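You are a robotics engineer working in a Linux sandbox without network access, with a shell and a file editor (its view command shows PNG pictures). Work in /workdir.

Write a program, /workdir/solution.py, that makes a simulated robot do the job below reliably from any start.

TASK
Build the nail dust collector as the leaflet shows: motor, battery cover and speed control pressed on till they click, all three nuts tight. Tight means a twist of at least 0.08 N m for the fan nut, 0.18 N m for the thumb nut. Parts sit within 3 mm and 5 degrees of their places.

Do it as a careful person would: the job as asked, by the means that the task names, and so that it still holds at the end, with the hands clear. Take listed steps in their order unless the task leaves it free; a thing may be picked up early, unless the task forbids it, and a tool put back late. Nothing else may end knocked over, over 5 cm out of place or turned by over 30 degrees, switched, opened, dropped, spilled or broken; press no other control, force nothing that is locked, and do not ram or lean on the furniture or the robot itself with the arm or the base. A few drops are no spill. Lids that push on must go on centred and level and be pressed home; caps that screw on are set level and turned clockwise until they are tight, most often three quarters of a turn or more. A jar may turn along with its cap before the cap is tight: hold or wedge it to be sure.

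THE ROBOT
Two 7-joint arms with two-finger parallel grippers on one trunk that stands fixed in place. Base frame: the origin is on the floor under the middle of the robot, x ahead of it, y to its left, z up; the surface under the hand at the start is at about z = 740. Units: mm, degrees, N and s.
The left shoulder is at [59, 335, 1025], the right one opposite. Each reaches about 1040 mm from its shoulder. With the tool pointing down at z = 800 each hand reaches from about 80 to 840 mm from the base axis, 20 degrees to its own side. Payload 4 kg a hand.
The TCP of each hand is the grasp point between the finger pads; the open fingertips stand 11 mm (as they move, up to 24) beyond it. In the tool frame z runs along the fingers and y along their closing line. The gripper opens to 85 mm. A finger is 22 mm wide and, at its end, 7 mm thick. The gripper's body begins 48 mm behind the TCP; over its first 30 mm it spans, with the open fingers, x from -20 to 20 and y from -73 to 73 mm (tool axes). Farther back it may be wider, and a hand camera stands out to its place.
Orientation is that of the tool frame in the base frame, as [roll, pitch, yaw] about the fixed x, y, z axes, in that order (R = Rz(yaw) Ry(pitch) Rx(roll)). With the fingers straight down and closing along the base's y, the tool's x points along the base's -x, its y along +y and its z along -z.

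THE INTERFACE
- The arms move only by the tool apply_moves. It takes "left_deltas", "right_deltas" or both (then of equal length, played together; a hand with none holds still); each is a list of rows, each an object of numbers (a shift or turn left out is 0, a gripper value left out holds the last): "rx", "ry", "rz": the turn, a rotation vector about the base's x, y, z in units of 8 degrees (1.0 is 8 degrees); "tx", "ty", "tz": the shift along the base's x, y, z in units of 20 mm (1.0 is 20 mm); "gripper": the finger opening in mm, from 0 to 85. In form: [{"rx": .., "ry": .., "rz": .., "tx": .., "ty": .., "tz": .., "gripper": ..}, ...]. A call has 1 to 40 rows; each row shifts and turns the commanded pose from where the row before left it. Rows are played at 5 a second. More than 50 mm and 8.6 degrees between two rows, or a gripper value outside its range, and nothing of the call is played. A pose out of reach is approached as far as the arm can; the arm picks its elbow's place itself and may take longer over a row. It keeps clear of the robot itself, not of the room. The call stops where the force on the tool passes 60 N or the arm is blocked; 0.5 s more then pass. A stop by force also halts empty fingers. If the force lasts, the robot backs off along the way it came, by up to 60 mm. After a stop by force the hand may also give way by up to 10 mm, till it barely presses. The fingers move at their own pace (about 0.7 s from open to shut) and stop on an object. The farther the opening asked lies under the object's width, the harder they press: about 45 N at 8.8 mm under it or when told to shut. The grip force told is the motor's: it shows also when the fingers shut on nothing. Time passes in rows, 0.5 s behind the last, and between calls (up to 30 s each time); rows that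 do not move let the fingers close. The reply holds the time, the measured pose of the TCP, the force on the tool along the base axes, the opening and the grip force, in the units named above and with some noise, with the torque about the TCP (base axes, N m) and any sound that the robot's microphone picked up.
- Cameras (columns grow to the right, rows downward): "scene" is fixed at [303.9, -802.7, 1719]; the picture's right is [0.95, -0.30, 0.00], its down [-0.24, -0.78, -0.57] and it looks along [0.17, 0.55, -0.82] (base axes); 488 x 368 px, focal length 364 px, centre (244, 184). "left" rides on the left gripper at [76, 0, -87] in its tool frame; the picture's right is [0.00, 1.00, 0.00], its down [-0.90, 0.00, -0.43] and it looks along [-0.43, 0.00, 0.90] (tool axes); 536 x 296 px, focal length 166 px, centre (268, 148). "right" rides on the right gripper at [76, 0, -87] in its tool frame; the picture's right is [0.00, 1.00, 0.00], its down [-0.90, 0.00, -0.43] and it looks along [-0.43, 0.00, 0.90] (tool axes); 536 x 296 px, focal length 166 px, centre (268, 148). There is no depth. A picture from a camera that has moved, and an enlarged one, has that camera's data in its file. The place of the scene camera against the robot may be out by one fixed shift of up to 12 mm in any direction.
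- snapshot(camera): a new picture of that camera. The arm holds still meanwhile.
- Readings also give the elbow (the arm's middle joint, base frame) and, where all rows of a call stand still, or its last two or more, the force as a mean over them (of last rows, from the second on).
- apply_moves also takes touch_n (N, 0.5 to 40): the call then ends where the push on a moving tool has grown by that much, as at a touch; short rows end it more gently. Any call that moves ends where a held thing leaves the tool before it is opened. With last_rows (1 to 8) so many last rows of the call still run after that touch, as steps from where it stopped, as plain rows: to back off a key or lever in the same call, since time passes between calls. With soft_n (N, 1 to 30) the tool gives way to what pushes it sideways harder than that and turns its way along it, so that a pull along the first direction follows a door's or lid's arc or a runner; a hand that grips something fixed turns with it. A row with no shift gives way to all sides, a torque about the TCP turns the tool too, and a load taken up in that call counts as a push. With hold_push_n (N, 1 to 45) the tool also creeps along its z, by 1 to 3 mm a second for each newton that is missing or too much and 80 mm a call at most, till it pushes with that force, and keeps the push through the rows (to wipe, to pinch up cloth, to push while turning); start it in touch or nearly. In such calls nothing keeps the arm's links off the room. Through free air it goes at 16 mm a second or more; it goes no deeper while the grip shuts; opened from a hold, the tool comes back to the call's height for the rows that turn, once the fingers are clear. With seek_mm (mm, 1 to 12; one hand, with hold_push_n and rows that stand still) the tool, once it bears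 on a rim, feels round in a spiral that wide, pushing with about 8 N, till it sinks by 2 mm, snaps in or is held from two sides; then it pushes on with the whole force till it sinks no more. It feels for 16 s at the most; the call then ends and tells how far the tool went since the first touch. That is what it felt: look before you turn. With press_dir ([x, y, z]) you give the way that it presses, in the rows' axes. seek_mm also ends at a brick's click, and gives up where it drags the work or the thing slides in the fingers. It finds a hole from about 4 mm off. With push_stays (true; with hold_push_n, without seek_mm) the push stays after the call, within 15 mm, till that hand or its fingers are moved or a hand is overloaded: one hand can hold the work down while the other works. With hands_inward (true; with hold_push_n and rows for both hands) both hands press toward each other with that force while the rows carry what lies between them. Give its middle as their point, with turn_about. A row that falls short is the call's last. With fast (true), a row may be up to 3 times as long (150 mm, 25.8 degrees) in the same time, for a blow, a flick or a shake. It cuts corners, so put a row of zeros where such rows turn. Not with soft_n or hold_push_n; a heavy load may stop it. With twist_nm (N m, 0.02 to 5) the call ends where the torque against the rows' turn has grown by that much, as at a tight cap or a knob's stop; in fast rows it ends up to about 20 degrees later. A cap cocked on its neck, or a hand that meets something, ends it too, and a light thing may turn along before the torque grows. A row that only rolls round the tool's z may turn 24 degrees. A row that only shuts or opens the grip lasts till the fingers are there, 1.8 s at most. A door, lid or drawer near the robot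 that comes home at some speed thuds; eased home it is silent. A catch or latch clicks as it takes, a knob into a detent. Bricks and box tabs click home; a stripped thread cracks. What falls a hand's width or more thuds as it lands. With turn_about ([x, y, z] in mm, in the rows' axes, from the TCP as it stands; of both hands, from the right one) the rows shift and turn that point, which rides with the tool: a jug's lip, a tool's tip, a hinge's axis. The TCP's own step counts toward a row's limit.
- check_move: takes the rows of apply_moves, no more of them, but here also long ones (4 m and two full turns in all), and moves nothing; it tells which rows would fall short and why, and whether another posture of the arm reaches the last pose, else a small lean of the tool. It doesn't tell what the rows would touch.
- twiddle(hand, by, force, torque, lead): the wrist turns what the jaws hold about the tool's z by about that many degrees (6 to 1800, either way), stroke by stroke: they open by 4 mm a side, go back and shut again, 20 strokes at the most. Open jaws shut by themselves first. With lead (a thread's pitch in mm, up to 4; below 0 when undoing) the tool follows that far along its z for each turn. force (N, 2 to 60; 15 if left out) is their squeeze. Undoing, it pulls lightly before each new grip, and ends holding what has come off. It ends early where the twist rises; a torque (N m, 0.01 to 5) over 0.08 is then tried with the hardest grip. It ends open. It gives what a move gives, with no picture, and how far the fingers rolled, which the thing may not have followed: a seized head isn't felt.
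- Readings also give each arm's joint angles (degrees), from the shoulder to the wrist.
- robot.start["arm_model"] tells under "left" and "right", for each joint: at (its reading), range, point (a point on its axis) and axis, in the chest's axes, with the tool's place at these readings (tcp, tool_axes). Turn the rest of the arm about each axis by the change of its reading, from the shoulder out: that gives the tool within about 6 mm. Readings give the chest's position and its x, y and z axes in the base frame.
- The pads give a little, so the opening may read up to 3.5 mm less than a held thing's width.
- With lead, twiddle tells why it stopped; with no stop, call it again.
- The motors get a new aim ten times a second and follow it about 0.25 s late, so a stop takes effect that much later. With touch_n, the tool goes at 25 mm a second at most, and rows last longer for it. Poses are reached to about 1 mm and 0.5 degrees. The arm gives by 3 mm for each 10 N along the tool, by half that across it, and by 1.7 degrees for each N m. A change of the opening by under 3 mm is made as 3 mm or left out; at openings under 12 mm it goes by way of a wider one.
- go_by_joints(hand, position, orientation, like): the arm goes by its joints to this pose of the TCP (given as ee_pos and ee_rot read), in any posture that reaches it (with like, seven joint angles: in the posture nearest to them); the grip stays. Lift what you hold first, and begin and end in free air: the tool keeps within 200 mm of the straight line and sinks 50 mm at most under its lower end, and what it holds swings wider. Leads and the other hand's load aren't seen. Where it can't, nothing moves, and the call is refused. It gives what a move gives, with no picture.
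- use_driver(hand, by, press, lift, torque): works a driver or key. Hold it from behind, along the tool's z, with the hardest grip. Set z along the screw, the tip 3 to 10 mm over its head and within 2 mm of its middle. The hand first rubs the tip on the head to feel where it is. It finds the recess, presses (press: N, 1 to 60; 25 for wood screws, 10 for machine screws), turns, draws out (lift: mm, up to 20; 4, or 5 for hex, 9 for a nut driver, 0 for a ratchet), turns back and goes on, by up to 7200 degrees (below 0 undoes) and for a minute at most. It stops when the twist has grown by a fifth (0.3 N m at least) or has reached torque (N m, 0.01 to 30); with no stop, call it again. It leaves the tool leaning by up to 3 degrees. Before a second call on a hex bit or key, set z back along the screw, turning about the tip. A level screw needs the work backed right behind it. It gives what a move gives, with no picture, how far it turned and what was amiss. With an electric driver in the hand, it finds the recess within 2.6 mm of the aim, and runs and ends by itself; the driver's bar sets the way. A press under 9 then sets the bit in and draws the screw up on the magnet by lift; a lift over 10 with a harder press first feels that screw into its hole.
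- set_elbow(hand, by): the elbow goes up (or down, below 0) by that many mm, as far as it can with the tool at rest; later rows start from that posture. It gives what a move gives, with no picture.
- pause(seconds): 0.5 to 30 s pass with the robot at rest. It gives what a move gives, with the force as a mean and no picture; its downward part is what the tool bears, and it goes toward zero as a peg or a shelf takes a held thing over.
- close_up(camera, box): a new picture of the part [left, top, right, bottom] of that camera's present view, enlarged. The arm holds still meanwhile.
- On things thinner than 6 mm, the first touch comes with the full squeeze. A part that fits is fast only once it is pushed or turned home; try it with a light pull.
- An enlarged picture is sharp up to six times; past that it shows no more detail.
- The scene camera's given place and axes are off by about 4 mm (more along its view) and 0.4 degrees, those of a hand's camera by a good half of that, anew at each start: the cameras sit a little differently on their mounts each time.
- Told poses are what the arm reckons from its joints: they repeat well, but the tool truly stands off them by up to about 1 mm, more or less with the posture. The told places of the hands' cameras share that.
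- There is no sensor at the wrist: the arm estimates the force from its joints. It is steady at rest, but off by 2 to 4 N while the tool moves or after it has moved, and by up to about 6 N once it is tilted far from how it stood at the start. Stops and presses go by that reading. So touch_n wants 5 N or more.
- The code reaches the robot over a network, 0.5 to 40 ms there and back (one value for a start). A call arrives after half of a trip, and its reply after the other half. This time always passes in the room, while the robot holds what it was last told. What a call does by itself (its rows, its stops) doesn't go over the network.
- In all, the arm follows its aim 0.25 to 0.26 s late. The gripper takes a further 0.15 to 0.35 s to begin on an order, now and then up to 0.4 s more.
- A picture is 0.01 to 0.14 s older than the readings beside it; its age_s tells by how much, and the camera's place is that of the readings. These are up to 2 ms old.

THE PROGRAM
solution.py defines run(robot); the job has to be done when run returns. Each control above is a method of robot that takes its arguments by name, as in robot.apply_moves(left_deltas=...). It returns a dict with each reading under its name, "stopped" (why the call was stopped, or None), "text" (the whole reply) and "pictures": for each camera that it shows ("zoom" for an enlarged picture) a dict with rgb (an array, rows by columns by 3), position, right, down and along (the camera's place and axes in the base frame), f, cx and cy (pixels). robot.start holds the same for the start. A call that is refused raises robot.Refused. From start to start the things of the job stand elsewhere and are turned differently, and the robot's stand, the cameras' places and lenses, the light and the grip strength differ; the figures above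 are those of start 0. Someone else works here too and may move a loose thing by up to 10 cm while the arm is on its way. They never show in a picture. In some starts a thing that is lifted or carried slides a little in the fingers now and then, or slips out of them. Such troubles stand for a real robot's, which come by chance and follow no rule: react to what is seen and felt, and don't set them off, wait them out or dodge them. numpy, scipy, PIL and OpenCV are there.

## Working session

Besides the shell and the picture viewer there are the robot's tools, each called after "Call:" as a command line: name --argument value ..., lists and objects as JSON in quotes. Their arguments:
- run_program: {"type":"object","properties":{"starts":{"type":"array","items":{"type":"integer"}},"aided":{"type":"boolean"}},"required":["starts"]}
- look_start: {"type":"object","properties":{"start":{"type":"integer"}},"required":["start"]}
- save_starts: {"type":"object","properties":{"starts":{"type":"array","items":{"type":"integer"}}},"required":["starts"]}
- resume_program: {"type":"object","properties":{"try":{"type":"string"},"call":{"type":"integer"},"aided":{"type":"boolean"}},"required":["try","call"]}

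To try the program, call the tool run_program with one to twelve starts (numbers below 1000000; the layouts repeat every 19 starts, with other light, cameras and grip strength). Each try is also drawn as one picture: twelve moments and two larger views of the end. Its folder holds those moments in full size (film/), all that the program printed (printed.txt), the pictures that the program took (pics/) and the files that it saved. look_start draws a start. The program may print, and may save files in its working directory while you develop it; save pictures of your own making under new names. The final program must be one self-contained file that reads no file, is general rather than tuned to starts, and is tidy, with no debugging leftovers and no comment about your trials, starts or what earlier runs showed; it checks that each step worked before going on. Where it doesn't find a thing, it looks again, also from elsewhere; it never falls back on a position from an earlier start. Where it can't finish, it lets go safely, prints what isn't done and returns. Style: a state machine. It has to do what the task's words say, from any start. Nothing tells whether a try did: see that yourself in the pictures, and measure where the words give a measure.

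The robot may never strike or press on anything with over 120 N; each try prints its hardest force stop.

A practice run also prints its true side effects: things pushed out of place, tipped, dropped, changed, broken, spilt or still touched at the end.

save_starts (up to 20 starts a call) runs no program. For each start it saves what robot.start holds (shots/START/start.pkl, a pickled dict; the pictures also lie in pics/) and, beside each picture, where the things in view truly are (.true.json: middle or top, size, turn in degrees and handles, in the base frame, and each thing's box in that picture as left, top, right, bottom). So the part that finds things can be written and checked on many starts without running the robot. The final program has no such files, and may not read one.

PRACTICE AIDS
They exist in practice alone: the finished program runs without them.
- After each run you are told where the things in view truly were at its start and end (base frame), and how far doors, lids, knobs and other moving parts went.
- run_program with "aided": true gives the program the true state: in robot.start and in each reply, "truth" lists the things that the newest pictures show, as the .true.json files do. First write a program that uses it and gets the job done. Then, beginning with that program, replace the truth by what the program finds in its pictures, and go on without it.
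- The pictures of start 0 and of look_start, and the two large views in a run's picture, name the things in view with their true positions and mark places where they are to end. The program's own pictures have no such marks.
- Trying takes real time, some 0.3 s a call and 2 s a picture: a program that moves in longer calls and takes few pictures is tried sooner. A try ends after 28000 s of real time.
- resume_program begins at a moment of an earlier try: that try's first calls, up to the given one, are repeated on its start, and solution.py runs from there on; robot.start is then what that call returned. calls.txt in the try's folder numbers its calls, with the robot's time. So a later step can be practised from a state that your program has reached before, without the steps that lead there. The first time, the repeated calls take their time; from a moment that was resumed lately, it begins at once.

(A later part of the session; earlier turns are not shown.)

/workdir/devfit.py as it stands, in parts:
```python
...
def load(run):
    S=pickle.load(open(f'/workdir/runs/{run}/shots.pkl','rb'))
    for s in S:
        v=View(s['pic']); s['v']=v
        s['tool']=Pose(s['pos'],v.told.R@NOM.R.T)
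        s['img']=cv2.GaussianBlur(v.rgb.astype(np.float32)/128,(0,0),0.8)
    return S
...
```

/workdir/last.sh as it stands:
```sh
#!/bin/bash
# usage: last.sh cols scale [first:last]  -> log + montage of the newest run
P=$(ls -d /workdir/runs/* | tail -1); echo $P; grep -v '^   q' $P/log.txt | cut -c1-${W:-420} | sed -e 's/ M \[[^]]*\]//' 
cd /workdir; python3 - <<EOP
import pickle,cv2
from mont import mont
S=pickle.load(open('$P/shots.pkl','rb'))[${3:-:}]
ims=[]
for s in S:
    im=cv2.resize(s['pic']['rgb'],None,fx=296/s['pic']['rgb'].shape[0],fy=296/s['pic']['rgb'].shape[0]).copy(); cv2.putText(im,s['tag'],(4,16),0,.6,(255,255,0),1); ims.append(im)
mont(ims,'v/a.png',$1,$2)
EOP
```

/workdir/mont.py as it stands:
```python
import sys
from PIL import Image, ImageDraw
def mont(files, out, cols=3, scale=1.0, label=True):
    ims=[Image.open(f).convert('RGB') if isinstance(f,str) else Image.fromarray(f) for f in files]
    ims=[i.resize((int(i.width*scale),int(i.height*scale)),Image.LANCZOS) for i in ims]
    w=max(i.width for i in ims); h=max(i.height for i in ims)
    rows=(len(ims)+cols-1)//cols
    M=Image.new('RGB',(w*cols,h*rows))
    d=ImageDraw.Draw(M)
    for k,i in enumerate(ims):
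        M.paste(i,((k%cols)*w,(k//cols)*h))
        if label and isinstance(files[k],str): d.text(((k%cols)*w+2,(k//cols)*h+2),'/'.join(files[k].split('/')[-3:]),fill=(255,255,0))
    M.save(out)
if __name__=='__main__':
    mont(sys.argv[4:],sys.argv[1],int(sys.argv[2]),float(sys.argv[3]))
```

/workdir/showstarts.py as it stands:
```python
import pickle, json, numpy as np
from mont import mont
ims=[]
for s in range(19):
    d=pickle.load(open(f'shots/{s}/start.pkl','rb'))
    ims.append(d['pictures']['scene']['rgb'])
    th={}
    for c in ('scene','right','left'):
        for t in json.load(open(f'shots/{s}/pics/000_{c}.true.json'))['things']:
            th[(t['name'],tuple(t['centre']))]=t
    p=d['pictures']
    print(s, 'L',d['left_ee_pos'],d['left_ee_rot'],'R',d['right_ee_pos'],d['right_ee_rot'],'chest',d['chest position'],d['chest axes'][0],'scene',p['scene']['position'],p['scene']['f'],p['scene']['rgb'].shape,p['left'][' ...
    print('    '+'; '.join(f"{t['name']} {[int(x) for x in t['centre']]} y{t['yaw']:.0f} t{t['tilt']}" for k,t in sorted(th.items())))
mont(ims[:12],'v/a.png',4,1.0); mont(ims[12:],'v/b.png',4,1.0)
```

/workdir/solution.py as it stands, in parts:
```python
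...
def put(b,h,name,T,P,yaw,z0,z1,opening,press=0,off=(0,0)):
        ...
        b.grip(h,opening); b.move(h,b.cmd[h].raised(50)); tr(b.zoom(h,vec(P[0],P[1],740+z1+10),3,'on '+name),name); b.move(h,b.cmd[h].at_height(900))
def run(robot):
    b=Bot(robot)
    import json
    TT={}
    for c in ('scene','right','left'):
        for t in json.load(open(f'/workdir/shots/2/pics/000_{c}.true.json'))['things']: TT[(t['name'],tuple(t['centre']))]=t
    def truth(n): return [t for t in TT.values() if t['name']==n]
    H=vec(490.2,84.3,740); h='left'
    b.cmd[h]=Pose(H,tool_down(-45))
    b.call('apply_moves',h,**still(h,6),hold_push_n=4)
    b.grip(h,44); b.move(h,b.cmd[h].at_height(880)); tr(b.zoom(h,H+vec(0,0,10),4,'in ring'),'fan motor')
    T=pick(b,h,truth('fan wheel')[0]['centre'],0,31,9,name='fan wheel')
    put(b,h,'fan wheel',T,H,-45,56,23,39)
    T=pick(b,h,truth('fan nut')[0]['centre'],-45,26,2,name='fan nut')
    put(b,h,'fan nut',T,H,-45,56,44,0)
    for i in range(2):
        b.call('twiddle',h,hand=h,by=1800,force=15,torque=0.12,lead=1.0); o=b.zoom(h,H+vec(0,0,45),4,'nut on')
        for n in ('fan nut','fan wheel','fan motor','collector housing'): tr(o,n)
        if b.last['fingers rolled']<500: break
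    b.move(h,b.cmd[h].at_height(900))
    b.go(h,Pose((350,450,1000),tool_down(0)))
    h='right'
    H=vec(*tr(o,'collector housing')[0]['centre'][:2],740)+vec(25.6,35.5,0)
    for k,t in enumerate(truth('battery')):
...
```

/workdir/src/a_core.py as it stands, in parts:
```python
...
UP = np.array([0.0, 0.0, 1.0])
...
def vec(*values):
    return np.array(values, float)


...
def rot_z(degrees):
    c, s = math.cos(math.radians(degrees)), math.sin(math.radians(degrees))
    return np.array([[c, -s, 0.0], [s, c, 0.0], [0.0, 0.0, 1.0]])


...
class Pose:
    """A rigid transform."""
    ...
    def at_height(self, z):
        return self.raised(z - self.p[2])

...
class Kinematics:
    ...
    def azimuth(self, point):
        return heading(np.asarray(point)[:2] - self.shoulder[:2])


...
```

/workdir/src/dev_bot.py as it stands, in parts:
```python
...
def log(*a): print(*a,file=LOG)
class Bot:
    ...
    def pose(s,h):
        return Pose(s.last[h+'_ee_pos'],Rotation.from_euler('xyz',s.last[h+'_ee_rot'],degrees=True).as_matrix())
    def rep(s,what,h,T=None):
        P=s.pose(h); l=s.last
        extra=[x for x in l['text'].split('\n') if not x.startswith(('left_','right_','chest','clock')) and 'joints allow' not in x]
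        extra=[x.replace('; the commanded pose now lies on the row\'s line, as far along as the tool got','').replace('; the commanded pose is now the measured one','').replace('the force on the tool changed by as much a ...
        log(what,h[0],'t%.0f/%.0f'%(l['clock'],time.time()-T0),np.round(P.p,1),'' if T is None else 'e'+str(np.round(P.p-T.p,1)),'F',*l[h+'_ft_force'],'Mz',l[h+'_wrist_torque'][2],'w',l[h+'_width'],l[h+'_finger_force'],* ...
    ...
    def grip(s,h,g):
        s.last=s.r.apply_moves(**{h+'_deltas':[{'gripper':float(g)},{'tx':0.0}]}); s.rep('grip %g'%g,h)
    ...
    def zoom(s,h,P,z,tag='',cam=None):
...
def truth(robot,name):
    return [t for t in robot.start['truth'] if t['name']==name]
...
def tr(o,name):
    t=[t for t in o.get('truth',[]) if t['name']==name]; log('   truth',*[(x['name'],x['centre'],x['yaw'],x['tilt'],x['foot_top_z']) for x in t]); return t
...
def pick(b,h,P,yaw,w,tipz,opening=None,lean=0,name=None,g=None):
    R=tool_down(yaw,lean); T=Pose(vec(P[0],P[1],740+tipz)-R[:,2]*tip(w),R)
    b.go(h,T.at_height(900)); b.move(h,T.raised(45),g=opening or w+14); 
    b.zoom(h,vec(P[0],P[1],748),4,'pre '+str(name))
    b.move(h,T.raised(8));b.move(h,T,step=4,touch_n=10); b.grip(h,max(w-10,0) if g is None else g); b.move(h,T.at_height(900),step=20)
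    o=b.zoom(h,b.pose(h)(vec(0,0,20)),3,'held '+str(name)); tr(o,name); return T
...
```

```bash
cd /workdir && sed -n 1,75p runs/010_start2/calls.txt; grep -v '^   q' runs/010_start2/log.txt | cut -c1-330 | head -50; python3 showstarts.py | head -60
```

```text
1 6.2 s go_by_joints
2 14.8 s go_by_joints
3 15.9 s apply_moves
4 15.9 s close_up
5 18.3 s apply_moves
6 19.8 s apply_moves
7 20.9 s apply_moves
8 21.0 s close_up
9 23.9 s apply_moves
10 24.8 s apply_moves
11 26.0 s apply_moves
12 26.0 s close_up
13 27.3 s apply_moves
14 27.3 s close_up
15 28.0 s apply_moves
16 29.1 s apply_moves
17 31.1 s apply_moves
18 31.1 s close_up
19 38.8 s go_by_joints
20 39.9 s apply_moves
21 39.9 s close_up
22 42.2 s apply_moves
23 43.7 s apply_moves
24 45.6 s apply_moves
25 45.7 s close_up
26 48.4 s go_by_joints
27 49.7 s apply_moves
28 51.4 s apply_moves
29 53.5 s apply_moves
30 56.0 s apply_moves
31 57.7 s apply_moves
32 59.5 s apply_moves
33 60.8 s apply_moves
34 60.8 s close_up
35 63.9 s go_by_joints
36 65.0 s apply_moves
37 65.0 s close_up
38 66.0 s apply_moves
39 66.9 s apply_moves
40 68.4 s apply_moves
41 70.4 s apply_moves
42 70.4 s close_up
43 73.6 s go_by_joints
44 75.1 s apply_moves
45 75.1 s close_up
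46 77.7 s apply_moves
47 79.0 s apply_moves
48 80.1 s apply_moves
49 80.1 s close_up
50 81.0 s apply_moves
51 82.8 s go_by_joints
52 83.9 s apply_moves
53 83.9 s close_up
54 84.8 s apply_moves
55 86.0 s apply_moves
56 87.5 s apply_moves
57 89.4 s apply_moves
58 89.4 s close_up
59 91.3 s go_by_joints
60 92.8 s apply_moves
61 92.8 s close_up
62 94.0 s apply_moves
63 157.0 s twiddle
64 157.0 s close_up
65 197.4 s twiddle
66 197.4 s close_up
67 198.6 s apply_moves
68 201.3 s go_by_joints
69 206.8 s apply_moves
70 206.8 s close_up
71 208.6 s apply_moves
72 209.7 s apply_moves
73 211.1 s apply_moves
74 212.2 s apply_moves
75 212.2 s close_up
apply_moves{'hold_push_n': 4} l t58/19 [490.5  83.7 775.8]  F 2.1 -1.5 4.0 Mz 0.22 w 35.6 41.7
grip 44 l t60/21 [490.5  83.7 775.7]  F 0.4 -0.8 0.1 Mz 0.07 w 44.4 0.2
move l t61/22 [489.1  84.3 880.6] e[-1.1  0.   0.6] F 0.0 -0.9 -1.0 Mz -0.15 w 44.4 0.1
   truth ('fan motor', [490.0, 84.0, 768.0], 127.0, 0, [746.0, 790.0])
go l t64/25 [317.  454.1 900. ] e[0.  0.1 0. ] F -0.3 -0.2 -0.4 Mz 0.1 w 44.4 0.0
move l t65/27 [316.9 454.2 817.3] e[-0.1  0.2  0.2] F -0.3 -0.4 1.9 Mz 0.08 w 44.4 0.0
move l t66/28 [316.7 454.  779.7] e[-0.3  0.  -0.4] F -0.5 -1.0 0.0 Mz 0.14 w 44.4 0.0
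move l t67/29 [316.4 454.1 772.1] e[-0.6  0.1  0. ] F -0.6 -0.2 0.2 Mz 0.15 w 44.4 0.1
grip 21 l t68/31 [316.6 454.4 772.2]  F 0.5 0.1 1.3 Mz 0.16 w 30.8 43.0
move l t70/34 [317.4 454.1 900.8] e[0.4 0.1 0.8] F 0.0 -1.3 0.7 Mz -0.05 w 30.8 42.8
   truth ('fan wheel', [318.0, 454.0, 877.0], 98.0, 0, [869.0, 886.0])
go l t74/40 [490.5  83.6 920.1] e[ 0.3 -0.7  0.1] F 0.0 1.0 0.8 Mz 0.05 w 30.8 42.9
move l t75/42 [490.2  84.4 828. ] e[ 0.   0.1 -0.1] F -0.1 -1.1 -0.3 Mz 0.11 w 30.8 42.4
move l t78/48 [490.   84.3 796.2] e[-0.2  0.   4.1] F -0.7 -0.6 0.5 Mz 0.22 w 30.8 42.5 stopped in row 9 (left hand): TOUCH
grip 39 l t79/50 [490.   84.3 796.2]  F -0.5 -0.6 0.2 Mz 0.22 w 39.6 0.1
move l t80/51 [490.4  84.3 846.6] e[0.2 0.  0.4] F 1.0 0.5 0.2 Mz -0.03 w 39.6 0.1
   truth ('fan wheel', [490.0, 84.0, 773.0], 53.0, 0, [764.0, 781.0])
move l t81/53 [490.   84.4 900.1] e[-0.2  0.1  0.1] F -0.5 0.3 -1.2 Mz -0.02 w 39.6 0.1
go l t83/54 [410.2 208.2 900.5] e[0.2 0.2 0.5] F 0.1 -0.8 -0.1 Mz 0.02 w 39.6 0.1
move l t84/56 [409.5 208.3 810.7] e[-0.5  0.3  0.2] F -0.4 0.2 -0.1 Mz 0.1 w 39.6 0.1
move l t85/57 [409.8 208.2 773.4] e[-0.2  0.2 -0.1] F -0.1 -0.9 -0.4 Mz 0.27 w 39.6 0.1
move l t86/59 [409.9 208.  769.9] e[-0.1  0.   4.4] F -0.9 0.7 1.5 Mz -0.03 w 39.6 0.1 stopped in row 2 (left hand): TOUCH
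grip 16 l t88/61 [409.9 207.9 770.5]  F 0.4 -0.4 2.6 Mz 0.04 w 25.2 42.7
move l t89/64 [410.3 207.8 900.4] e[ 0.3 -0.2  0.4] F -0.2 -0.6 -0.2 Mz -0.07 w 25.2 42.8
   truth ('fan nut', [410.0, 208.0, 876.0], -76.0, 0, [870.0, 881.0])
go l t91/68 [490.1  84.  919.8] e[-0.1 -0.3 -0.2] F 0.4 0.5 0.7 Mz 0.1 w 25.2 42.6
move l t93/70 [489.5  84.4 821.6] e[-0.7  0.1  0.1] F 0.2 -1.1 0.4 Mz 0.13 w 25.2 42.4
move l t94/73 [490.   84.6 818. ] e[-0.2  0.3 11.5] F -0.5 -0.5 0.6 Mz 0.14 w 25.2 42.1 stopped in row 4 (left hand): TOUCH
twiddle{'hand': 'left', 'by': 1800, 'force': 15, 'torque': 0.12, 'lead': 1.0} l t157/189 [489.8  84.4 816.7]  F -0.6 -1.9 -0.1 Mz 0.05 w 37.6 0.1 fingers rolled: 910.0 strokes: 6
   truth ('fan nut', [490.0, 84.0, 791.0], 96.0, 0, [785.0, 796.0])
   truth ('fan wheel', [490.0, 84.0, 773.0], 53.0, 0, [764.0, 781.0])
   truth ('fan motor', [490.0, 84.0, 768.0], 127.0, 0, [746.0, 790.0])
   truth ('collector housing', [465.0, 49.0, 788.0], -90.0, 0, [740.0, 837.0])
twiddle{'hand': 'left', 'by': 1800, 'force': 15, 'torque': 0.12, 'lead': 1.0} l t197/256 [488.9  84.5 816.7]  F 0.0 -0.7 0.0 Mz 0.01 w 24.0 52.1 heard: pop fingers rolled: 360.0 strokes: 4 stopped: it has come off its thread and is still held
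   truth ('fan nut', [490.0, 85.0, 790.0], 101.0, 0, [784.0, 796.0])
   truth ('fan wheel', [490.0, 84.0, 773.0], 53.0, 0, [764.0, 781.0])
   truth ('fan motor', [490.0, 84.0, 768.0], 127.0, 0, [746.0, 790.0])
   truth ('collector housing', [465.0, 49.0, 788.0], -90.0, 0, [740.0, 837.0])
move l t199/260 [488.8  84.7 899.8] e[-0.1  0.2 -0.2] F 0.2 -0.9 -0.8 Mz -0.09 w 24.0 51.6
go l t201/267 [ 350.   449.9 1000.3] e[ 0.  -0.1  0.3] F -0.7 -0.9 -0.9 Mz -0.08 w 24.0 51.6
   truth ('collector housing', [465.0, 49.0, 788.0], -90.0, 0, [740.0, 837.0])
UNREACHABLE right [618. 143. 900.]
move r t207/282 [613.8 133.8 858.6] e[-4.2 -9.2 -0.3] F -0.8 -0.5 1.5 Mz -0.05 w 32.0 0.0 right hand out of reach, approached as far as the arm can: row 23 (row 23: joint 4 at its end (1 is at the shoulder); short by 11.0 mm and 0.0 degrees)
move r t209/287 [617.2 141.5 821.8] e[-0.8 -1.5 -0.1] F -0.4 -0.7 1.6 Mz -0.03 w 32.0 0.1
move r t210/290 [617.7 141.8 814.4] e[-0.3 -1.2  0.5] F -0.5 -1.0 1.9 Mz -0.05 w 32.0 0.1
grip 8 r t211/294 [617.7 141.8 814.3]  F -0.3 -1.1 1.9 Mz -0.07 w 18.0 41.5
move r t212/298 [617.  141.3 822.6] e[ -1.   -1.7 -77.4] F -1.1 0.0 -0.8 Mz 0.02 w 18.0 41.5 right hand out of reach, approached as far as the arm can: row 1 (row 1: joint 4 at its end (1 is at the shoulder); short by 9.0 mm and 0.0 degrees)
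   truth ('battery', [618.0, 142.0, 781.0], 164.0, 1, [748.0, 814.0]) ('battery', [490.0, -115.0, 772.0], -91.0, 0, [740.0, 805.0]) ('battery', [614.0, -171.0, 772.0], 54.0, 0, [740.0, 805.0])
go r t216/311 [539.1 -39.6 920.3] e[ 0.5 -0.1  0.3] F 0.4 0.5 0.3 Mz -0.1 w 18.0 41.8
move r t217/315 [538.5 -39.7 868.1] e[-0.1 -0.2  0.2] F -1.9 -0.2 0.0 Mz 0.06 w 18.0 41.8
0 L [512.7, 181.2, 999.3] [-179.9, 0.1, 180.0] R [411.0, -206.2, 1083.0] [180.0, 0.0, -180.0] chest [-0.1, 0.1, 1024.7] [1.0, 0.0, 0.0] scene [ 303.9 -802.7 1719. ] 364.2 (368, 488, 3) 166.3 (296, 536, 3)
    battery [667, -493, 772] y-144 t0; battery [706, -245, 772] y-23 t0; battery [727, -327, 772] y129 t0; battery cover [661, -658, 756] y134 t0; battery rack [655, -360, 751] y-90 t0; collector housing [565, -151, 788] y-90 t0; fan motor [722, -36, 758] y-83 t90; fan nut [401, 95, 746] y82 t0; fan wheel [488, 206, 748] y-99 t0; pleated filter [440, -329, 752] y-86 t0; pleated filter [546, -444, 752] y-82 t0; speed control [369, -189, 748] y-146 t0; thumb nut [432, -92, 746] y42 t0; thumb nut [510, 10, 746] y77 t0; top grille [686, 168, 748] y-127 t0; wrist pad [447, -537, 755] y-171 t0
1 L [449.4, 305.5, 1058.6] [180.0, -0.1, -180.0] R [452.1, -80.5, 1104.3] [180.0, -0.1, -179.8] chest [0.0, 0.0, 1024.7] [1.0, 0.0, 0.0] scene [ 227.4 -524.9 1681.1] 442.7 (368, 488, 3) 166.3 (296, 536, 3)
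    battery [711, -77, 772] y-80 t0; battery [719, 70, 772] y-153 t0; battery [792, -299, 772] y-118 t0; battery cover [723, -283, 756] y-31 t0; battery rack [655, -160, 751] y-90 t0; collector housing [565, 49, 788] y-90 t0; fan motor [550, 464, 758] y37 t90; fan nut [423, 43, 746] y26 t0; fan wheel [425, 405, 748] y-82 t0; pleated filter [438, -274, 752] y-109 t0; pleated filter [503, -155, 752] y-76 t0; speed control [441, 244, 748] y53 t0; thumb nut [373, -89, 746] y-9 t0; thumb nut [435, 301, 746] y27 t0; top grille [651, 314, 748] y-175 t0; wrist pad [561, -433, 755] y177 t0
2 L [468.3, 416.8, 1058.2] [-180.0, 0.0, 180.0] R [376.4, 19.5, 1018.2] [-180.0, 0.1, 180.0] chest [-0.0, 0.1, 1024.9] [1.0, 0.0004, 0.0] scene [ 236.    -2.6 1911.5] 426.0 (368, 488, 3) 166.3 (296, 536, 3)
    battery [490, -115, 772] y-91 t0; battery [614, -171, 772] y54 t0; battery [618, 143, 772] y164 t0; battery cover [430, -384, 756] y-89 t0; battery rack [555, -160, 751] y-90 t0; collector housing [465, 49, 788] y-90 t0; fan motor [454, 439, 758] y15 t90; fan nut [410, 208, 746] y-77 t0; fan wheel [317, 454, 748] y98 t0; pleated filter [325, -284, 752] y-110 t0; pleated filter [368, -154, 752] y-103 t0; speed control [263, -38, 748] y142 t0; thumb nut [288, 124, 746] y-83 t0; thumb nut [304, 37, 746] y-141 t0; top grille [585, 348, 748] y89 t0; wrist pad [550, -374, 755] y118 t0
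3 L [462.0, 286.4, 1073.6] [-180.0, 0.0, -179.9] R [532.2, -109.5, 1022.3] [179.9, 0.1, -179.9] chest [0.3, -0.0, 1024.8] [1.0, 0.0004, 0.0] scene [ 287.6  932.3 1192.7] 465.6 (368, 488, 3) 166.3 (296, 536, 3)
    battery [379, -35, 772] y166 t0; battery [637, -139, 772] y-168 t0; battery [679, 99, 772] y-27 t0; battery cover [625, -391, 756] y-46 t0; battery rack [628, -209, 751] y-88 t0; collector housing [515, -1, 788] y-90 t0; fan motor [325, -54, 758] y-31 t90; fan nut [323, -121, 746] y65 t0; fan wheel [376, 383, 748] y-32 t0; pleated filter [366, -208, 752] y84 t0; pleated filter [445, -334, 752] y-97 t0; speed control [367, 28, 748] y-46 t0; thumb nut [273, -116, 746] y-99 t0; thumb nut [399, 157, 746] y69 t0; top grille [588, 277, 748] y-70 t0; wrist pad [575, -515, 755] y17 t0
4 L [520.3, 158.3, 1014.3] [180.0, 0.0, -179.9] R [486.2, -244.1, 1039.7] [180.0, 0.1, 180.0] chest [0.0, 0.1, 1024.8] [1.0, 0.0004, 0.0] scene [ 204.6 -289.1 2204.8] 505.5 (368, 488, 3) 166.3 (296, 536, 3)
    battery [479, -270, 772] y-107 t0; battery [680, -474, 772] y121 t0; battery [741, -112, 772] y-154 t0; battery cover [764, -503, 756] y89 t0; battery rack [705, -360, 751] y-90 t0; collector housing [615, -151, 788] y-90 t0; fan motor [771, -52, 758] y-109 t90; fan nut [468, -70, 746] y109 t0; fan wheel [457, 165, 748] y153 t0; pleated filter [460, -484, 752] y179 t0; pleated filter [596, -451, 752] y172 t0; speed control [424, -273, 748] y-47 t0; thumb nut [418, -82, 746] y-175 t0; thumb nut [631, -345, 746] y-101 t0; top grille [664, 182, 748] y4 t0; wrist pad [602, -623, 755] y66 t0
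5 L [437.0, 144.1, 1074.2] [-179.9, 0.1, -180.0] R [412.0, -204.8, 1106.3] [179.9, 0.1, 180.0] chest [0.0, 0.2, 1024.7] [1.0, 0.0, 0.0] scene [ 116.2 -753.3 1553. ] 429.3 (368, 488, 3) 166.3 (296, 536, 3)
    battery [422, -340, 772] y-178 t0; battery [754, -142, 772] y30 t0; battery [899, -394, 772] y5 t0; battery cover [608, -625, 756] y88 t0; collector housing [615, -151, 788] y-90 t0; fan motor [768, -81, 758] y59 t90; fan nut [478, -122, 746] y3 t0; fan wheel [502, 266, 748] y-104 t0; pleated filter [536, -355, 752] y-98 t0; pleated filter [555, -461, 752] y-88 t0; speed control [465, -188, 748] y-24 t0; thumb nut [427, -401, 746] y-140 t0; thumb nut [430, 40, 746] y-64 t0; top grille [688, 143, 748] y-111 t0; wrist pad [563, -541, 755] y2 t0
6 L [471.9, 268.9, 1104.0] [-180.0, 0.0, 179.9] R [436.5, -144.5, 1058.8] [180.0, 0.0, -180.0] chest [0.0, -0.0, 1024.7] [1.0, 0.0, 0.0] scene [ 306.9  768.9 1455. ] 448.9 (368, 488, 3) 166.3 (296, 536, 3)
    battery [432, -164, 772] y101 t0; battery [615, -491, 772] y0 t0; battery [694, -124, 772] y-7 t0; battery cover [739, -561, 756] y-136 t0; battery rack [655, -310, 751] y-90 t0; collector housing [565, -101, 788] y-90 t0; fan motor [435, 108, 758] y-139 t90; fan nut [360, 27, 746] y-4 t0; fan wheel [387, 280, 748] y-136 t0; pleated filter [360, -333, 752] y176 t0; pleated filter [538, -293, 752] y-86 t0; speed control [367, 149, 748] y50 t0; thumb nut [391, -102, 746] y-158 t0; thumb nut [433, -352, 746] y-40 t0; top grille [604, 158, 748] y-163 t0; wrist pad [428, -498, 755] y38 t0
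7 L [456.9, 294.0, 1089.4] [180.0, 0.1, 180.0] R [449.2, -97.8, 1053.2] [-180.0, 0.0, 180.0] chest [0.0, -0.1, 1024.7] [1.0, 0.0004, 0.0] scene [ 316.7 -148.  1919.1] 404.7 (368, 488, 3) 166.3 (296, 536, 3)
    battery [579, -367, 772] y-47 t0; battery [703, -149, 772] y-11 t0; battery [756, -105, 772] y128 t0; battery cover [598, -293, 756] y-178 t0; battery rack [655, -210, 751] y-90 t0; collector housing [565, -1, 788] y-90 t0; fan motor [450, 223, 758] y46 t90; fan nut [407, 124, 746] y-34 t0; fan wheel [457, 352, 748] y109 t0; pleated filter [465, -300, 752] y-84 t0; pleated filter [490, -181, 752] y-94 t0; speed control [392, -91, 748] y-140 t0; thumb nut [390, 59, 746] y-113 t0; thumb nut [450, -375, 746] y52 t0; top grille [654, 312, 748] y0 t0; wrist pad [807, -372, 755] y27 t0
8 L [462.2, 423.0, 1023.2] [-180.0, 0.0, 179.9] R [376.4, 16.0, 1041.8] [180.0, 0.0, -180.0] chest [0.0, -0.1, 1024.5] [1.0, 0.0, 0.0] scene [ 237.8 -549.3 1689. ] 341.7 (368, 488, 3) 166.3 (296, 536, 3)
    battery [352, -149, 772] y-55 t0; battery [681, -32, 772] y59 t0; battery [683, 12, 772] y120 t0; battery cover [609, -292, 756] y-61 t0; battery rack [605, -160, 751] y-90 t0; collector housing [515, 49, 788] y-90 t0; fan motor [334, -8, 758] y-1 t90; fan nut [313, 62, 746] y24 t0; fan wheel [408, 310, 748] y113 t0; pleated filter [457, -146, 752] y-63 t0; pleated filter [462, -279, 752] y-95 t0; speed control [300, -105, 748] y153 t0; thumb nut [304, 325, 746] y-175 t0; thumb nut [345, 137, 746] y-153 t0; top grille [599, 314, 748] y99 t0; wrist pad [422, -418, 755] y-93 t0
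9 L [480.9, 253.1, 1059.1] [-180.0, 0.0, -179.9] R [498.8, -214.8, 1029.4] [-180.0, -0.1, -180.0] chest [0.1, 0.2, 1024.6] [1.0, 0.0004, 0.0] scene [ 176.8  587.  1411.7] 401.3 (368, 488, 3) 166.3 (296, 536, 3)
    battery [348, -132, 772] y-178 t0; battery [655, -338, 772] y-37 t0; battery [660, -295, 772] y-110 t0; battery cover [313, -430, 756] y2 t0; battery rack [605, -360, 751] y-90 t0; collector housing [515, -151, 788] y-90 t0; fan motor [435, 20, 758] y-92 t90; fan nut [319, -15, 746] y-113 t0; fan wheel [488, 194, 748] y-109 t0; pleated filter [431, -356, 752] y-91 t0; pleated filter [508, -483, 752] y-97 t0; speed control [317, -293, 748] y-145 t0; thumb nut [307, 192, 746] y19 t0; thumb nut [377, -225, 746] y-85 t0; top grille [674, 148, 748] y105 t0; wrist pad [497, -662, 755] y27 t0
10 L [515.2, 172.5, 1002.5] [-180.0, 0.0, 180.0] R [409.8, -208.6, 1090.7] [180.0, 0.0, 180.0] chest [-0.1, -0.0, 1024.9] [1.0, 0.0004, 0.0] scene [  55.7  324.5 1637.3] 382.3 (368, 488, 3) 166.3 (296, 536, 3)
    battery [443, -527, 772] y-154 t0; battery [679, -313, 772] y179 t0; battery [684, -189, 772] y-107 t0; battery cover [641, -555, 756] y-170 t0; battery rack [605, -360, 751] y-90 t0; collector housing [515, -151, 788] y-90 t0; fan motor [336, -28, 758] y-132 t90; fan nut [352, -122, 746] y-51 t0; fan wheel [359, 191, 748] y-157 t0; pleated filter [392, -452, 752] y96 t0; pleated filter [476, -351, 752] y-98 t0; speed control [325, -184, 748] y-155 t0; thumb nut [322, -306, 746] y111 t0; thumb nut [411, 16, 746] y-145 t0; top grille [578, 126, 748] y-54 t0; wrist pad [552, -549, 755] y-99 t0
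11 L [454.2, 298.5, 1078.5] [-180.0, 0.0, 180.0] R [374.6, -34.9, 1105.5] [179.9, 0.0, 180.0] chest [-0.1, -0.2, 1024.8] [1.0, 0.0, 0.0] scene [ -96.  1336.2 1775.8] 505.5 (368, 488, 3) 166.3 (296, 536, 3)
    battery [361, -156, 772] y139 t0; battery [589, -340, 772] y47 t0; battery [709, -218, 772] y20 t0; battery cover [690, -364, 756] y43 t0; collector housing [565, -1, 788] y-90 t0; fan motor [417, 160, 758] y-18 t90; fan nut [380, 223, 746] y145 t0; fan wheel [433, 377, 748] y-6 t0; pleated filter [486, -319, 752] y-73 t0; pleated filter [528, -202, 752] y-83 t0; speed control [408, -57, 748] y0 t0; thumb nut [350, 163, 746] y-31 t0; thumb nut [401, 54, 746] y-131 t0; top grille [629, 248, 748] y-31 t0; wrist pad [508, -489, 755] y131 t0
12 L [450.7, 90.6, 1040.8] [180.0, 0.0, -180.0] R [400.6, -225.8, 1096.5] [180.0, 0.1, 180.0] chest [-0.1, -0.1, 1024.7] [1.0, 0.0004, 0.0] scene [ 230.5 -765.6 1709.6] 384.5 (368, 488, 3) 166.3 (296, 536, 3)
    battery [405, -252, 772] y114 t0; battery [539, -554, 772] y84 t0; battery [700, -242, 772] y-76 t0; battery cover [655, -504, 756] y-127 t0; battery rack [655, -360, 751] y-90 t0; collector housing [565, -151, 788] y-90 t0; fan motor [491, 239, 758] y128 t90; fan nut [429, -103, 746] y116 t0; fan wheel [416, 69, 748] y-45 t0; pleated filter [436, -346, 752] y-81 t0; pleated filter [501, -464, 752] y-82 t0; speed control [385, -496, 748] y-122 t0; thumb nut [523, 40, 746] y-173 t0; thumb nut [556, -329, 746] y37 t0; top grille [696, 128, 748] y178 t0; wrist pad [613, -647, 755] y160 t0
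13 L [474.8, 265.4, 1067.6] [180.0, 0.0, -179.7] R [538.1, -75.7, 1006.9] [180.0, 0.0, 180.0] chest [0.2, -0.1, 1024.9] [1.0, 0.0004, 0.0] scene [  52.6  722.1 1400.4] 396.4 (368, 488, 3) 166.3 (296, 536, 3)
    battery [343, -91, 772] y105 t0; battery [550, -291, 772] y177 t0; battery [677, -8, 772] y-113 t0; battery cover [641, -403, 756] y12 t0; battery rack [605, -260, 751] y-90 t0; collector housing [515, -51, 788] y-90 t0; dust collector leaflet [834, -41, 873] y-93 t0; fan motor [582, 177, 758] y-64 t90; fan nut [316, 50, 746] y-15 t0; fan wheel [390, 344, 748] y144 t0; pleated filter [433, -259, 752] y-86 t0; pleated filter [440, -355, 752] y-90 t0; speed control [330, -32, 748] y134 t0; top grille [598, 330, 748] y34 t0; wrist pad [469, -488, 755] y-54 t0
14 L [471.9, 269.3, 1002.4] [180.0, 0.0, 180.0] R [447.3, -109.3, 1079.4] [179.9, 0.1, 179.9] chest [-0.1, -0.0, 1024.7] [1.0, 0.0, 0.0] scene [ 198.2  688.7 1978.2] 498.0 (368, 488, 3) 166.3 (296, 536, 3)
    battery [405, -191, 772] y-112 t0; battery [440, -49, 772] y34 t0; battery [645, -269, 772] y32 t0; battery cover [797, -344, 756] y-69 t0; battery rack [705, -210, 751] y-90 t0; collector housing [615, -1, 788] y-90 t0; fan motor [416, 166, 758] y111 t90; fan nut [774, -67, 746] y78 t0; fan wheel [542, 396, 748] y121 t0; pleated filter [501, -205, 752] y-87 t0; pleated filter [530, -309, 752] y-86 t0; speed control [497, 168, 748] y117 t0; thumb nut [617, 156, 746] y-31 t0; thumb nut [650, -170, 746] y-96 t0; top grille [768, 336, 748] y-129 t0; wrist pad [580, -444, 755] y-50 t0
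15 L [466.2, 420.2, 1035.8] [179.9, 0.0, -180.0] R [531.7, -111.9, 1015.1] [-179.9, 0.0, 180.0] chest [0.0, 0.0, 1024.9] [1.0, 0.0, 0.0] scene [  90.6   34.2 1856.6] 443.4 (368, 488, 3) 166.3 (296, 536, 3)
    battery [507, -259, 772] y172 t0; battery [522, 162, 772] y-3 t0; battery [652, -317, 772] y-61 t0; battery cover [415, -313, 756] y97 t0; battery rack [555, -210, 751] y-90 t0; collector housing [465, -1, 788] y-90 t0; fan motor [309, 174, 758] y-69 t90; fan nut [351, 241, 746] y-125 t0; fan wheel [370, 351, 748] y-76 t0; pleated filter [296, -403, 752] y2 t0; pleated filter [399, -187, 752] y-93 t0; speed control [326, -104, 748] y178 t0; thumb nut [306, -3, 746] y66 t0; thumb nut [573, 195, 746] y157 t0; top grille [575, 363, 748] y149 t0; wrist pad [503, -457, 755] y-176 t0
16 L [420.2, 187.2, 1106.1] [180.0, 0.1, 180.0] R [427.8, -169.3, 1078.9] [180.0, 0.0, -180.0] chest [0.0, 0.1, 1024.6] [1.0, 0.0004, 0.0] scene [ 214.8 -713.7 1688.3] 450.7 (368, 488, 3) 166.3 (296, 536, 3)
    battery [324, -58, 772] y-74 t0; battery [343, -147, 772] y90 t0; battery [680, -34, 772] y-25 t0; battery cover [698, -379, 756] y-108 t0; battery rack [605, -260, 751] y-90 t0; collector housing [515, -51, 788] y-90 t0; fan motor [360, 114, 758] y-138 t90; fan nut [660, 14, 746] y-50 t0; fan wheel [362, 295, 748] y96 t0; pleated filter [329, -277, 752] y-161 t0; pleated filter [461, -273, 752] y-153 t0; speed control [380, -93, 748] y-158 t0; thumb nut [332, 34, 746] y-24 t0; thumb nut [384, -2, 746] y-140 t0; top grille [604, 169, 748] y4 t0; wrist pad [544, -537, 755] y-50 t0
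17 L [501.5, 376.3, 1067.9] [-180.0, 0.1, 180.0] R [376.0, 5.8, 1053.0] [180.0, 0.0, 180.0] chest [-0.1, 0.0, 1024.7] [1.0, 0.0, 0.0] scene [1.5000e+00 1.2714e+03 1.8993e+03] 505.5 (368, 488, 3) 166.3 (296, 536, 3)
    battery [427, -140, 772] y-118 t0; battery [643, -235, 772] y-131 t0; battery [797, 134, 772] y-105 t0; battery cover [593, -161, 756] y135 t0; collector housing [615, 49, 788] y-90 t0; fan motor [475, 71, 758] y-69 t90; fan nut [378, 296, 746] y10 t0; fan wheel [496, 357, 748] y-149 t0; pleated filter [540, -255, 752] y-90 t0; pleated filter [570, -397, 752] y11 t0; speed control [440, 223, 748] y100 t0; thumb nut [419, -17, 746] y-152 t0; thumb nut [478, -31, 746] y-98 t0; top grille [694, 318, 748] y166 t0; wrist pad [420, -247, 755] y-77 t0
18 L [504.9, 371.0, 1040.4] [-179.9, 0.0, -180.0] R [374.4, -34.0, 1028.1] [-180.0, 0.0, 180.0] chest [0.3, 0.2, 1024.6] [1.0, 0.0, 0.0] scene [ 349.1 -562.  1683.8] 332.7 (368, 488, 3) 166.3 (296, 536, 3)
    battery [484, -405, 772] y-86 t0; battery [719, -311, 772] y-16 t0; battery [773, -126, 772] y-159 t0; battery cover [422, -310, 756] y162 t0; battery rack [705, -160, 751] y-90 t0; collector housing [615, 49, 788] y-90 t0; fan motor [417, 59, 758] y52 t90; fan nut [536, 205, 746] y-158 t0; fan wheel [486, 381, 748] y66 t0; pleated filter [482, -141, 752] y-91 t0; pleated filter [541, -251, 752] y-72 t0; speed control [480, 6, 748] y-135 t0; thumb nut [419, 206, 746] y-81 t0; thumb nut [445, 276, 746] y-108 t0; top grille [691, 312, 748] y67 t0; wrist pad [566, -355, 755] y-2 t0
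```

View /workdir/start0/pics/000_scene.png

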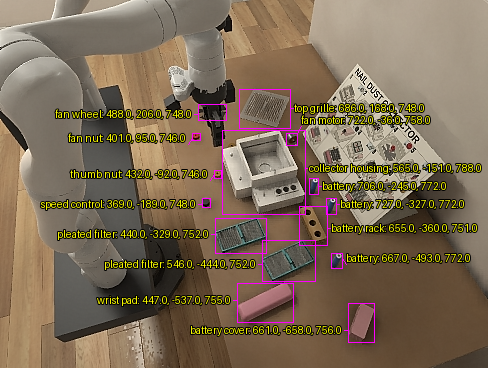

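```bash
cd /workdir && python3 - <<'EOF'
s=open('t1.py').read()
head=s[:s.index('def run(robot)')]
open('src/dev_put.py','w').write(head+'''
import json
def truths(k):
    TT={}
    for c in ('scene','right','left'):
        for t in json.load(open(f'/workdir/shots/{k}/pics/000_{c}.true.json'))['things']: TT[(t['name'],tuple(t['centre']))]=t
    return lambda n:[t for t in TT.values() if t['name']==n]
def roll(b,h,deg,dz=0,step=24,tail=0,**kw):
    n=int(np.ceil(abs(deg)/step)); y0=b.pose(h).yaw
    rows=[{'rz':-deg/n/8,'tz':dz/n/20} for _ in range(n)]+[{'tx':0.0}]*tail
    b.last=b.r.apply_moves(**{h+'_deltas':rows},**kw); b.rep('roll %g'%deg,h); log('      yaw',round(y0),'->',round(b.pose(h).yaw),'q',b.last[h+'_joint angles'])
    if b.last['stopped']: b.cmd[h]=b.pose(h)
    else: b.cmd[h]=Pose(b.cmd[h].p+UP*dz,rot_z(-deg)@b.cmd[h].R)
''')
EOF
cat > t1.py <<'EOF'
def run(robot):
    b=Bot(robot); truth=truths(2)
    H=vec(490.2,84.3,740); h='left'
    T=pick(b,h,truth('fan nut')[0]['centre'],0,26,2,name='fan nut')
    az=b.k[h].azimuth(H); log('az',az)
    y0=az+150
    put(b,h,'fan nut',T,H,y0,56,44,0)
    for i in range(10):
        roll(b,h,300,0,twist_nm=0.15,hold_push_n=4)
        st=b.last['stopped']
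        o=b.zoom(h,H+vec(0,0,45),4,'nut on')
        for n in ('fan nut','fan wheel','fan motor','collector housing'): tr(o,n)
        if st: break
        b.cmd[h]=b.cmd[h].at_height(b.pose(h).p[2])
        b.grip(h,34); roll(b,h,-300); b.grip(h,16)
EOF
cat src/a_core.py src/dev_bot.py src/dev_put.py t1.py > solution.py
```

```text
(no output)
```

Call:
resume_program --try "010_start2" --call 50 --aided true

```text
start 2: the program ran to its end; ended at 120 s after 19 calls; force stops 1, the hardest at 69 N; side effects: none; picture: runs/011_start2/film.png
truly, at the start (base frame, mm): fan wheel middle [317.0, 454.0, 748.0], turned 98.0 degrees; battery middle [618.0, 143.0, 772.0], turned 164.0 degrees; battery middle [490.0, -115.0, 772.0], turned -91.0 degrees; battery middle [614.0, -171.0, 772.0], turned 54.0 degrees; pleated filter middle [368.0, -154.0, 752.0], turned -103.0 degrees; pleated filter middle [325.0, -284.0, 752.0], turned -110.0 degrees; top grille middle [585.0, 348.0, 748.0], turned 89.0 degrees; wrist pad middle [550.0, -374.0, 755.0], turned 118.0 degrees; fan motor middle [454.0, 439.0, 758.0], turned 15.0 degrees; fan nut middle [410.0, 208.0, 746.0], turned -77.0 degrees; battery cover middle [430.0, -384.0, 756.0], turned -89.0 degrees; speed control middle [263.0, -38.0, 748.0], turned 142.0 degrees; thumb nut middle [288.0, 124.0, 746.0], turned -83.0 degrees; thumb nut middle [304.0, 37.0, 746.0], turned -141.0 degrees; collector housing middle [465.0, 49.0, 788.0], turned -90.0 degrees; battery rack middle [555.0, -160.0, 751.0], turned -90.0 degrees
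truly, at the end (base frame, mm): fan wheel middle [490.0, 83.0, 772.0], turned 126.0 degrees; battery middle [618.0, 143.0, 772.0], turned 164.0 degrees; battery middle [490.0, -115.0, 772.0], turned -91.0 degrees; battery middle [614.0, -171.0, 772.0], turned 54.0 degrees; pleated filter middle [368.0, -154.0, 752.0], turned -103.0 degrees; pleated filter middle [325.0, -284.0, 752.0], turned -110.0 degrees; top grille middle [585.0, 348.0, 748.0], turned 89.0 degrees; wrist pad middle [550.0, -374.0, 755.0], turned 118.0 degrees; fan motor middle [490.0, 84.0, 768.0], turned 127.0 degrees; battery cover middle [430.0, -384.0, 756.0], turned -89.0 degrees; speed control middle [263.0, -38.0, 748.0], turned 142.0 degrees; thumb nut middle [288.0, 124.0, 746.0], turned -83.0 degrees; thumb nut middle [304.0, 37.0, 746.0], turned -141.0 degrees; collector housing middle [465.0, 49.0, 788.0], turned -90.0 degrees; battery rack middle [555.0, -160.0, 751.0], turned -90.0 degrees; dust collector leaflet middle [796.0, 11.0, 873.0], turned -92.0 degrees
```

```bash
cd /workdir && ./last.sh 3 0.6
```

```text
/workdir/runs/011_start2
go l t83/44 [410.4 208.2 900.3] e[0.4 0.2 0.3] F -0.2 -0.8 0.6 Mz 0.02 w 39.6 0.0
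move l t85/45 [409.9 208.  810.7] e[-0.1  0.   0.2] F -0.4 -0.5 0.6 Mz 0.11 w 39.6 0.0
move l t86/47 [411.9 208.3 802.2] e[ 1.9  0.3 28.7] F -0.6 1.3 3.4 Mz 0.01 w 39.6 0.5 stops so far: 1, the hardest at 69 N stopped in row 2 (left hand): the force on the tool passed its limit at 69 N (the readings are from after the stop)
move l t87/48 [411.6 208.5 802.4] e[ 1.6  0.5 36.9] F -1.5 0.1 1.3 Mz 0.01 w 39.6 0.0 stops so far: 1, the hardest at 69 N stopped in row 3 (left hand): TOUCH
grip 16 l t88/49 [412.1 207.9 802.4]  F 0.6 0.2 0.0 Mz 0.19 w 15.6 0.1 stops so far: 1, the hardest at 69 N
move l t90/50 [409.9 207.3 900.3] e[-0.1 -0.7  0.3] F -0.5 0.0 -0.3 Mz -0.1 w 15.6 0.0 stops so far: 1, the hardest at 69 N
   truth ('fan nut', [410.0, 208.0, 746.0], -77.0, 0, [740.0, 751.0])
az -29.742012635275714
go l t97/57 [489.8  84.6 920.2] e[-0.4  0.3  0.2] F -0.7 0.0 -0.6 Mz -0.04 w 15.6 0.1 stops so far: 1, the hardest at 69 N
move l t99/58 [490.1  84.7 821.9] e[-0.1  0.4  0.4] F 0.5 -0.4 0.9 Mz 0.26 w 15.6 0.0 stops so far: 1, the hardest at 69 N
move l t100/60 [490.2  84.6 806.3] e[ 0.   0.3 -0.2] F -1.1 -1.2 0.5 Mz 0.2 w 15.6 0.0 stops so far: 1, the hardest at 69 N
roll 300 l t108/79 [490.2  84.3 805.3]  F -1.4 -1.0 3.2 Mz 0.06 w 15.6 0.3 stops so far: 1, the hardest at 69 N
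      yaw 120 -> 180 q [-3.9, 60.0, -63.5, 93.4, 58.4, 65.5, 104.9]
   truth ('fan nut', [410.0, 208.0, 746.0], -77.0, 0, [740.0, 751.0])
   truth ('fan wheel', [491.0, 84.0, 772.0], -117.0, 0, [764.0, 781.0])
   truth ('fan motor', [490.0, 84.0, 768.0], 127.0, 0, [746.0, 790.0])
   truth ('collector housing', [465.0, 49.0, 788.0], -90.0, 0, [740.0, 837.0])
grip 34 l t110/82 [490.   84.3 804. ]  F -0.2 -0.5 1.2 Mz 0.08 w 33.6 0.1 stops so far: 1, the hardest at 69 N
roll -300 l t114/86 [490.2  83.8 804.5]  F -0.9 -0.5 1.0 Mz 0.05 w 33.6 0.1 stops so far: 1, the hardest at 69 N
      yaw -180 -> 120 q [63.4, 54.0, 59.3, 96.4, -52.3, 61.5, -107.4]
grip 16 l t115/89 [490.1  83.9 805.1]  F 0.3 -2.4 3.2 Mz 0.02 w 15.6 0.4 stops so far: 1, the hardest at 69 N
roll 300 l t120/101 [489.7  84.1 805.2]  F -0.3 -0.8 0.3 Mz 0.08 w 15.6 0.0 stops so far: 1, the hardest at 69 N stopped in row 7 (left hand): the torque grew by the amount asked
      yaw 120 -> -28 q [42.3, 42.1, 20.0, 95.4, -18.7, 45.8, 13.7]
   truth ('fan nut', [410.0, 208.0, 746.0], -77.0, 0, [740.0, 751.0])
   truth ('fan wheel', [490.0, 83.0, 772.0], 126.0, 0, [764.0, 781.0])
   truth ('fan motor', [490.0, 84.0, 768.0], 127.0, 0, [746.0, 790.0])
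   truth ('collector housing', [465.0, 49.0, 788.0], -90.0, 0, [740.0, 837.0])
```

View /workdir/v/a.png

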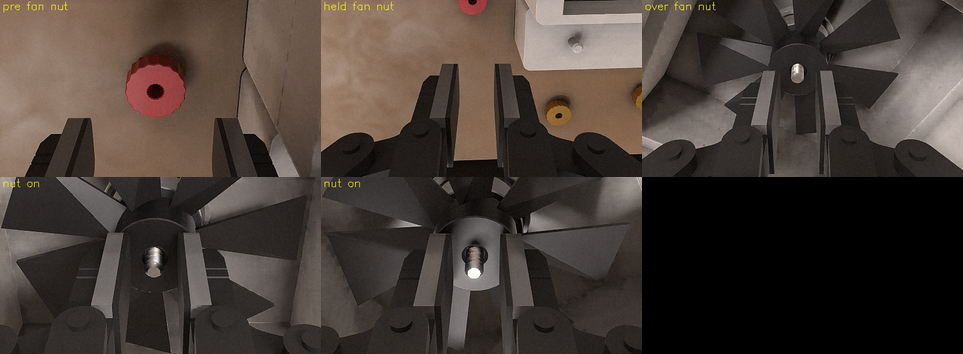

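```bash
cd /workdir && cat > t1.py <<'EOF'
def run(robot):
    b=Bot(robot); truth=truths(2)
    H=vec(490.2,84.3,740); h='left'
    T=pick(b,h,truth('fan nut')[0]['centre'],-90,26,1.5,name='fan nut')
    az=b.k[h].azimuth(H); log('az',az)
    y0=az+120
    put(b,h,'fan nut',T,H,y0,56,44,0)
    for i in range(12):
        for k in range(2):
            roll(b,h,120,-1/3,tail=2)
        st=b.last['stopped']
        o=b.zoom(h,H+vec(0,0,45),4,'nut on')
        for n in ('fan nut','fan wheel','fan motor','collector housing'): tr(o,n)
        if st or abs(b.last[h+'_wrist_torque'][2])>0.4: break
        b.grip(h,33); roll(b,h,-240,tail=2); b.grip(h,22)
EOF
cat src/a_core.py src/dev_bot.py src/dev_put.py t1.py > solution.py
```

```text
(no output)
```

Call:
resume_program --try "010_start2" --call 50 --aided true

```text
start 2: the program ran to its end; ended at 246 s after 84 calls; force stops 0; side effects: dc fan is still touched; picture: runs/012_start2/film.png
truly, at the start (base frame, mm): fan wheel middle [317.0, 454.0, 748.0], turned 98.0 degrees; battery middle [618.0, 143.0, 772.0], turned 164.0 degrees; battery middle [490.0, -115.0, 772.0], turned -91.0 degrees; battery middle [614.0, -171.0, 772.0], turned 54.0 degrees; pleated filter middle [368.0, -154.0, 752.0], turned -103.0 degrees; pleated filter middle [325.0, -284.0, 752.0], turned -110.0 degrees; top grille middle [585.0, 348.0, 748.0], turned 89.0 degrees; wrist pad middle [550.0, -374.0, 755.0], turned 118.0 degrees; fan motor middle [454.0, 439.0, 758.0], turned 15.0 degrees; fan nut middle [410.0, 208.0, 746.0], turned -77.0 degrees; battery cover middle [430.0, -384.0, 756.0], turned -89.0 degrees; speed control middle [263.0, -38.0, 748.0], turned 142.0 degrees; thumb nut middle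 [288.0, 124.0, 746.0], turned -83.0 degrees; thumb nut middle [304.0, 37.0, 746.0], turned -141.0 degrees; collector housing middle [465.0, 49.0, 788.0], turned -90.0 degrees; battery rack middle [555.0, -160.0, 751.0], turned -90.0 degrees
truly, at the end (base frame, mm): fan wheel middle [490.0, 84.0, 773.0], turned 75.0 degrees; battery middle [618.0, 143.0, 772.0], turned 164.0 degrees; battery middle [490.0, -115.0, 772.0], turned -91.0 degrees; battery middle [614.0, -171.0, 772.0], turned 54.0 degrees; pleated filter middle [368.0, -154.0, 752.0], turned -103.0 degrees; pleated filter middle [325.0, -284.0, 752.0], turned -110.0 degrees; top grille middle [585.0, 348.0, 748.0], turned 89.0 degrees; wrist pad middle [550.0, -374.0, 755.0], turned 118.0 degrees; fan motor middle [491.0, 84.0, 768.0], turned 87.0 degrees; fan nut middle [491.0, 84.0, 787.0], turned 63.0 degrees; battery cover middle [430.0, -384.0, 756.0], turned -89.0 degrees; speed control middle [263.0, -38.0, 748.0], turned 142.0 degrees; thumb nut middle [288.0, 124.0, 746.0], turned -83.0 degrees; thumb nut middle [304.0, 37.0, 746.0], turned -141.0 degrees; collector housing middle [465.0, 49.0, 788.0], turned -90.0 degrees; battery rack middle [555.0, -160.0, 751.0], turned -90.0 degrees
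```

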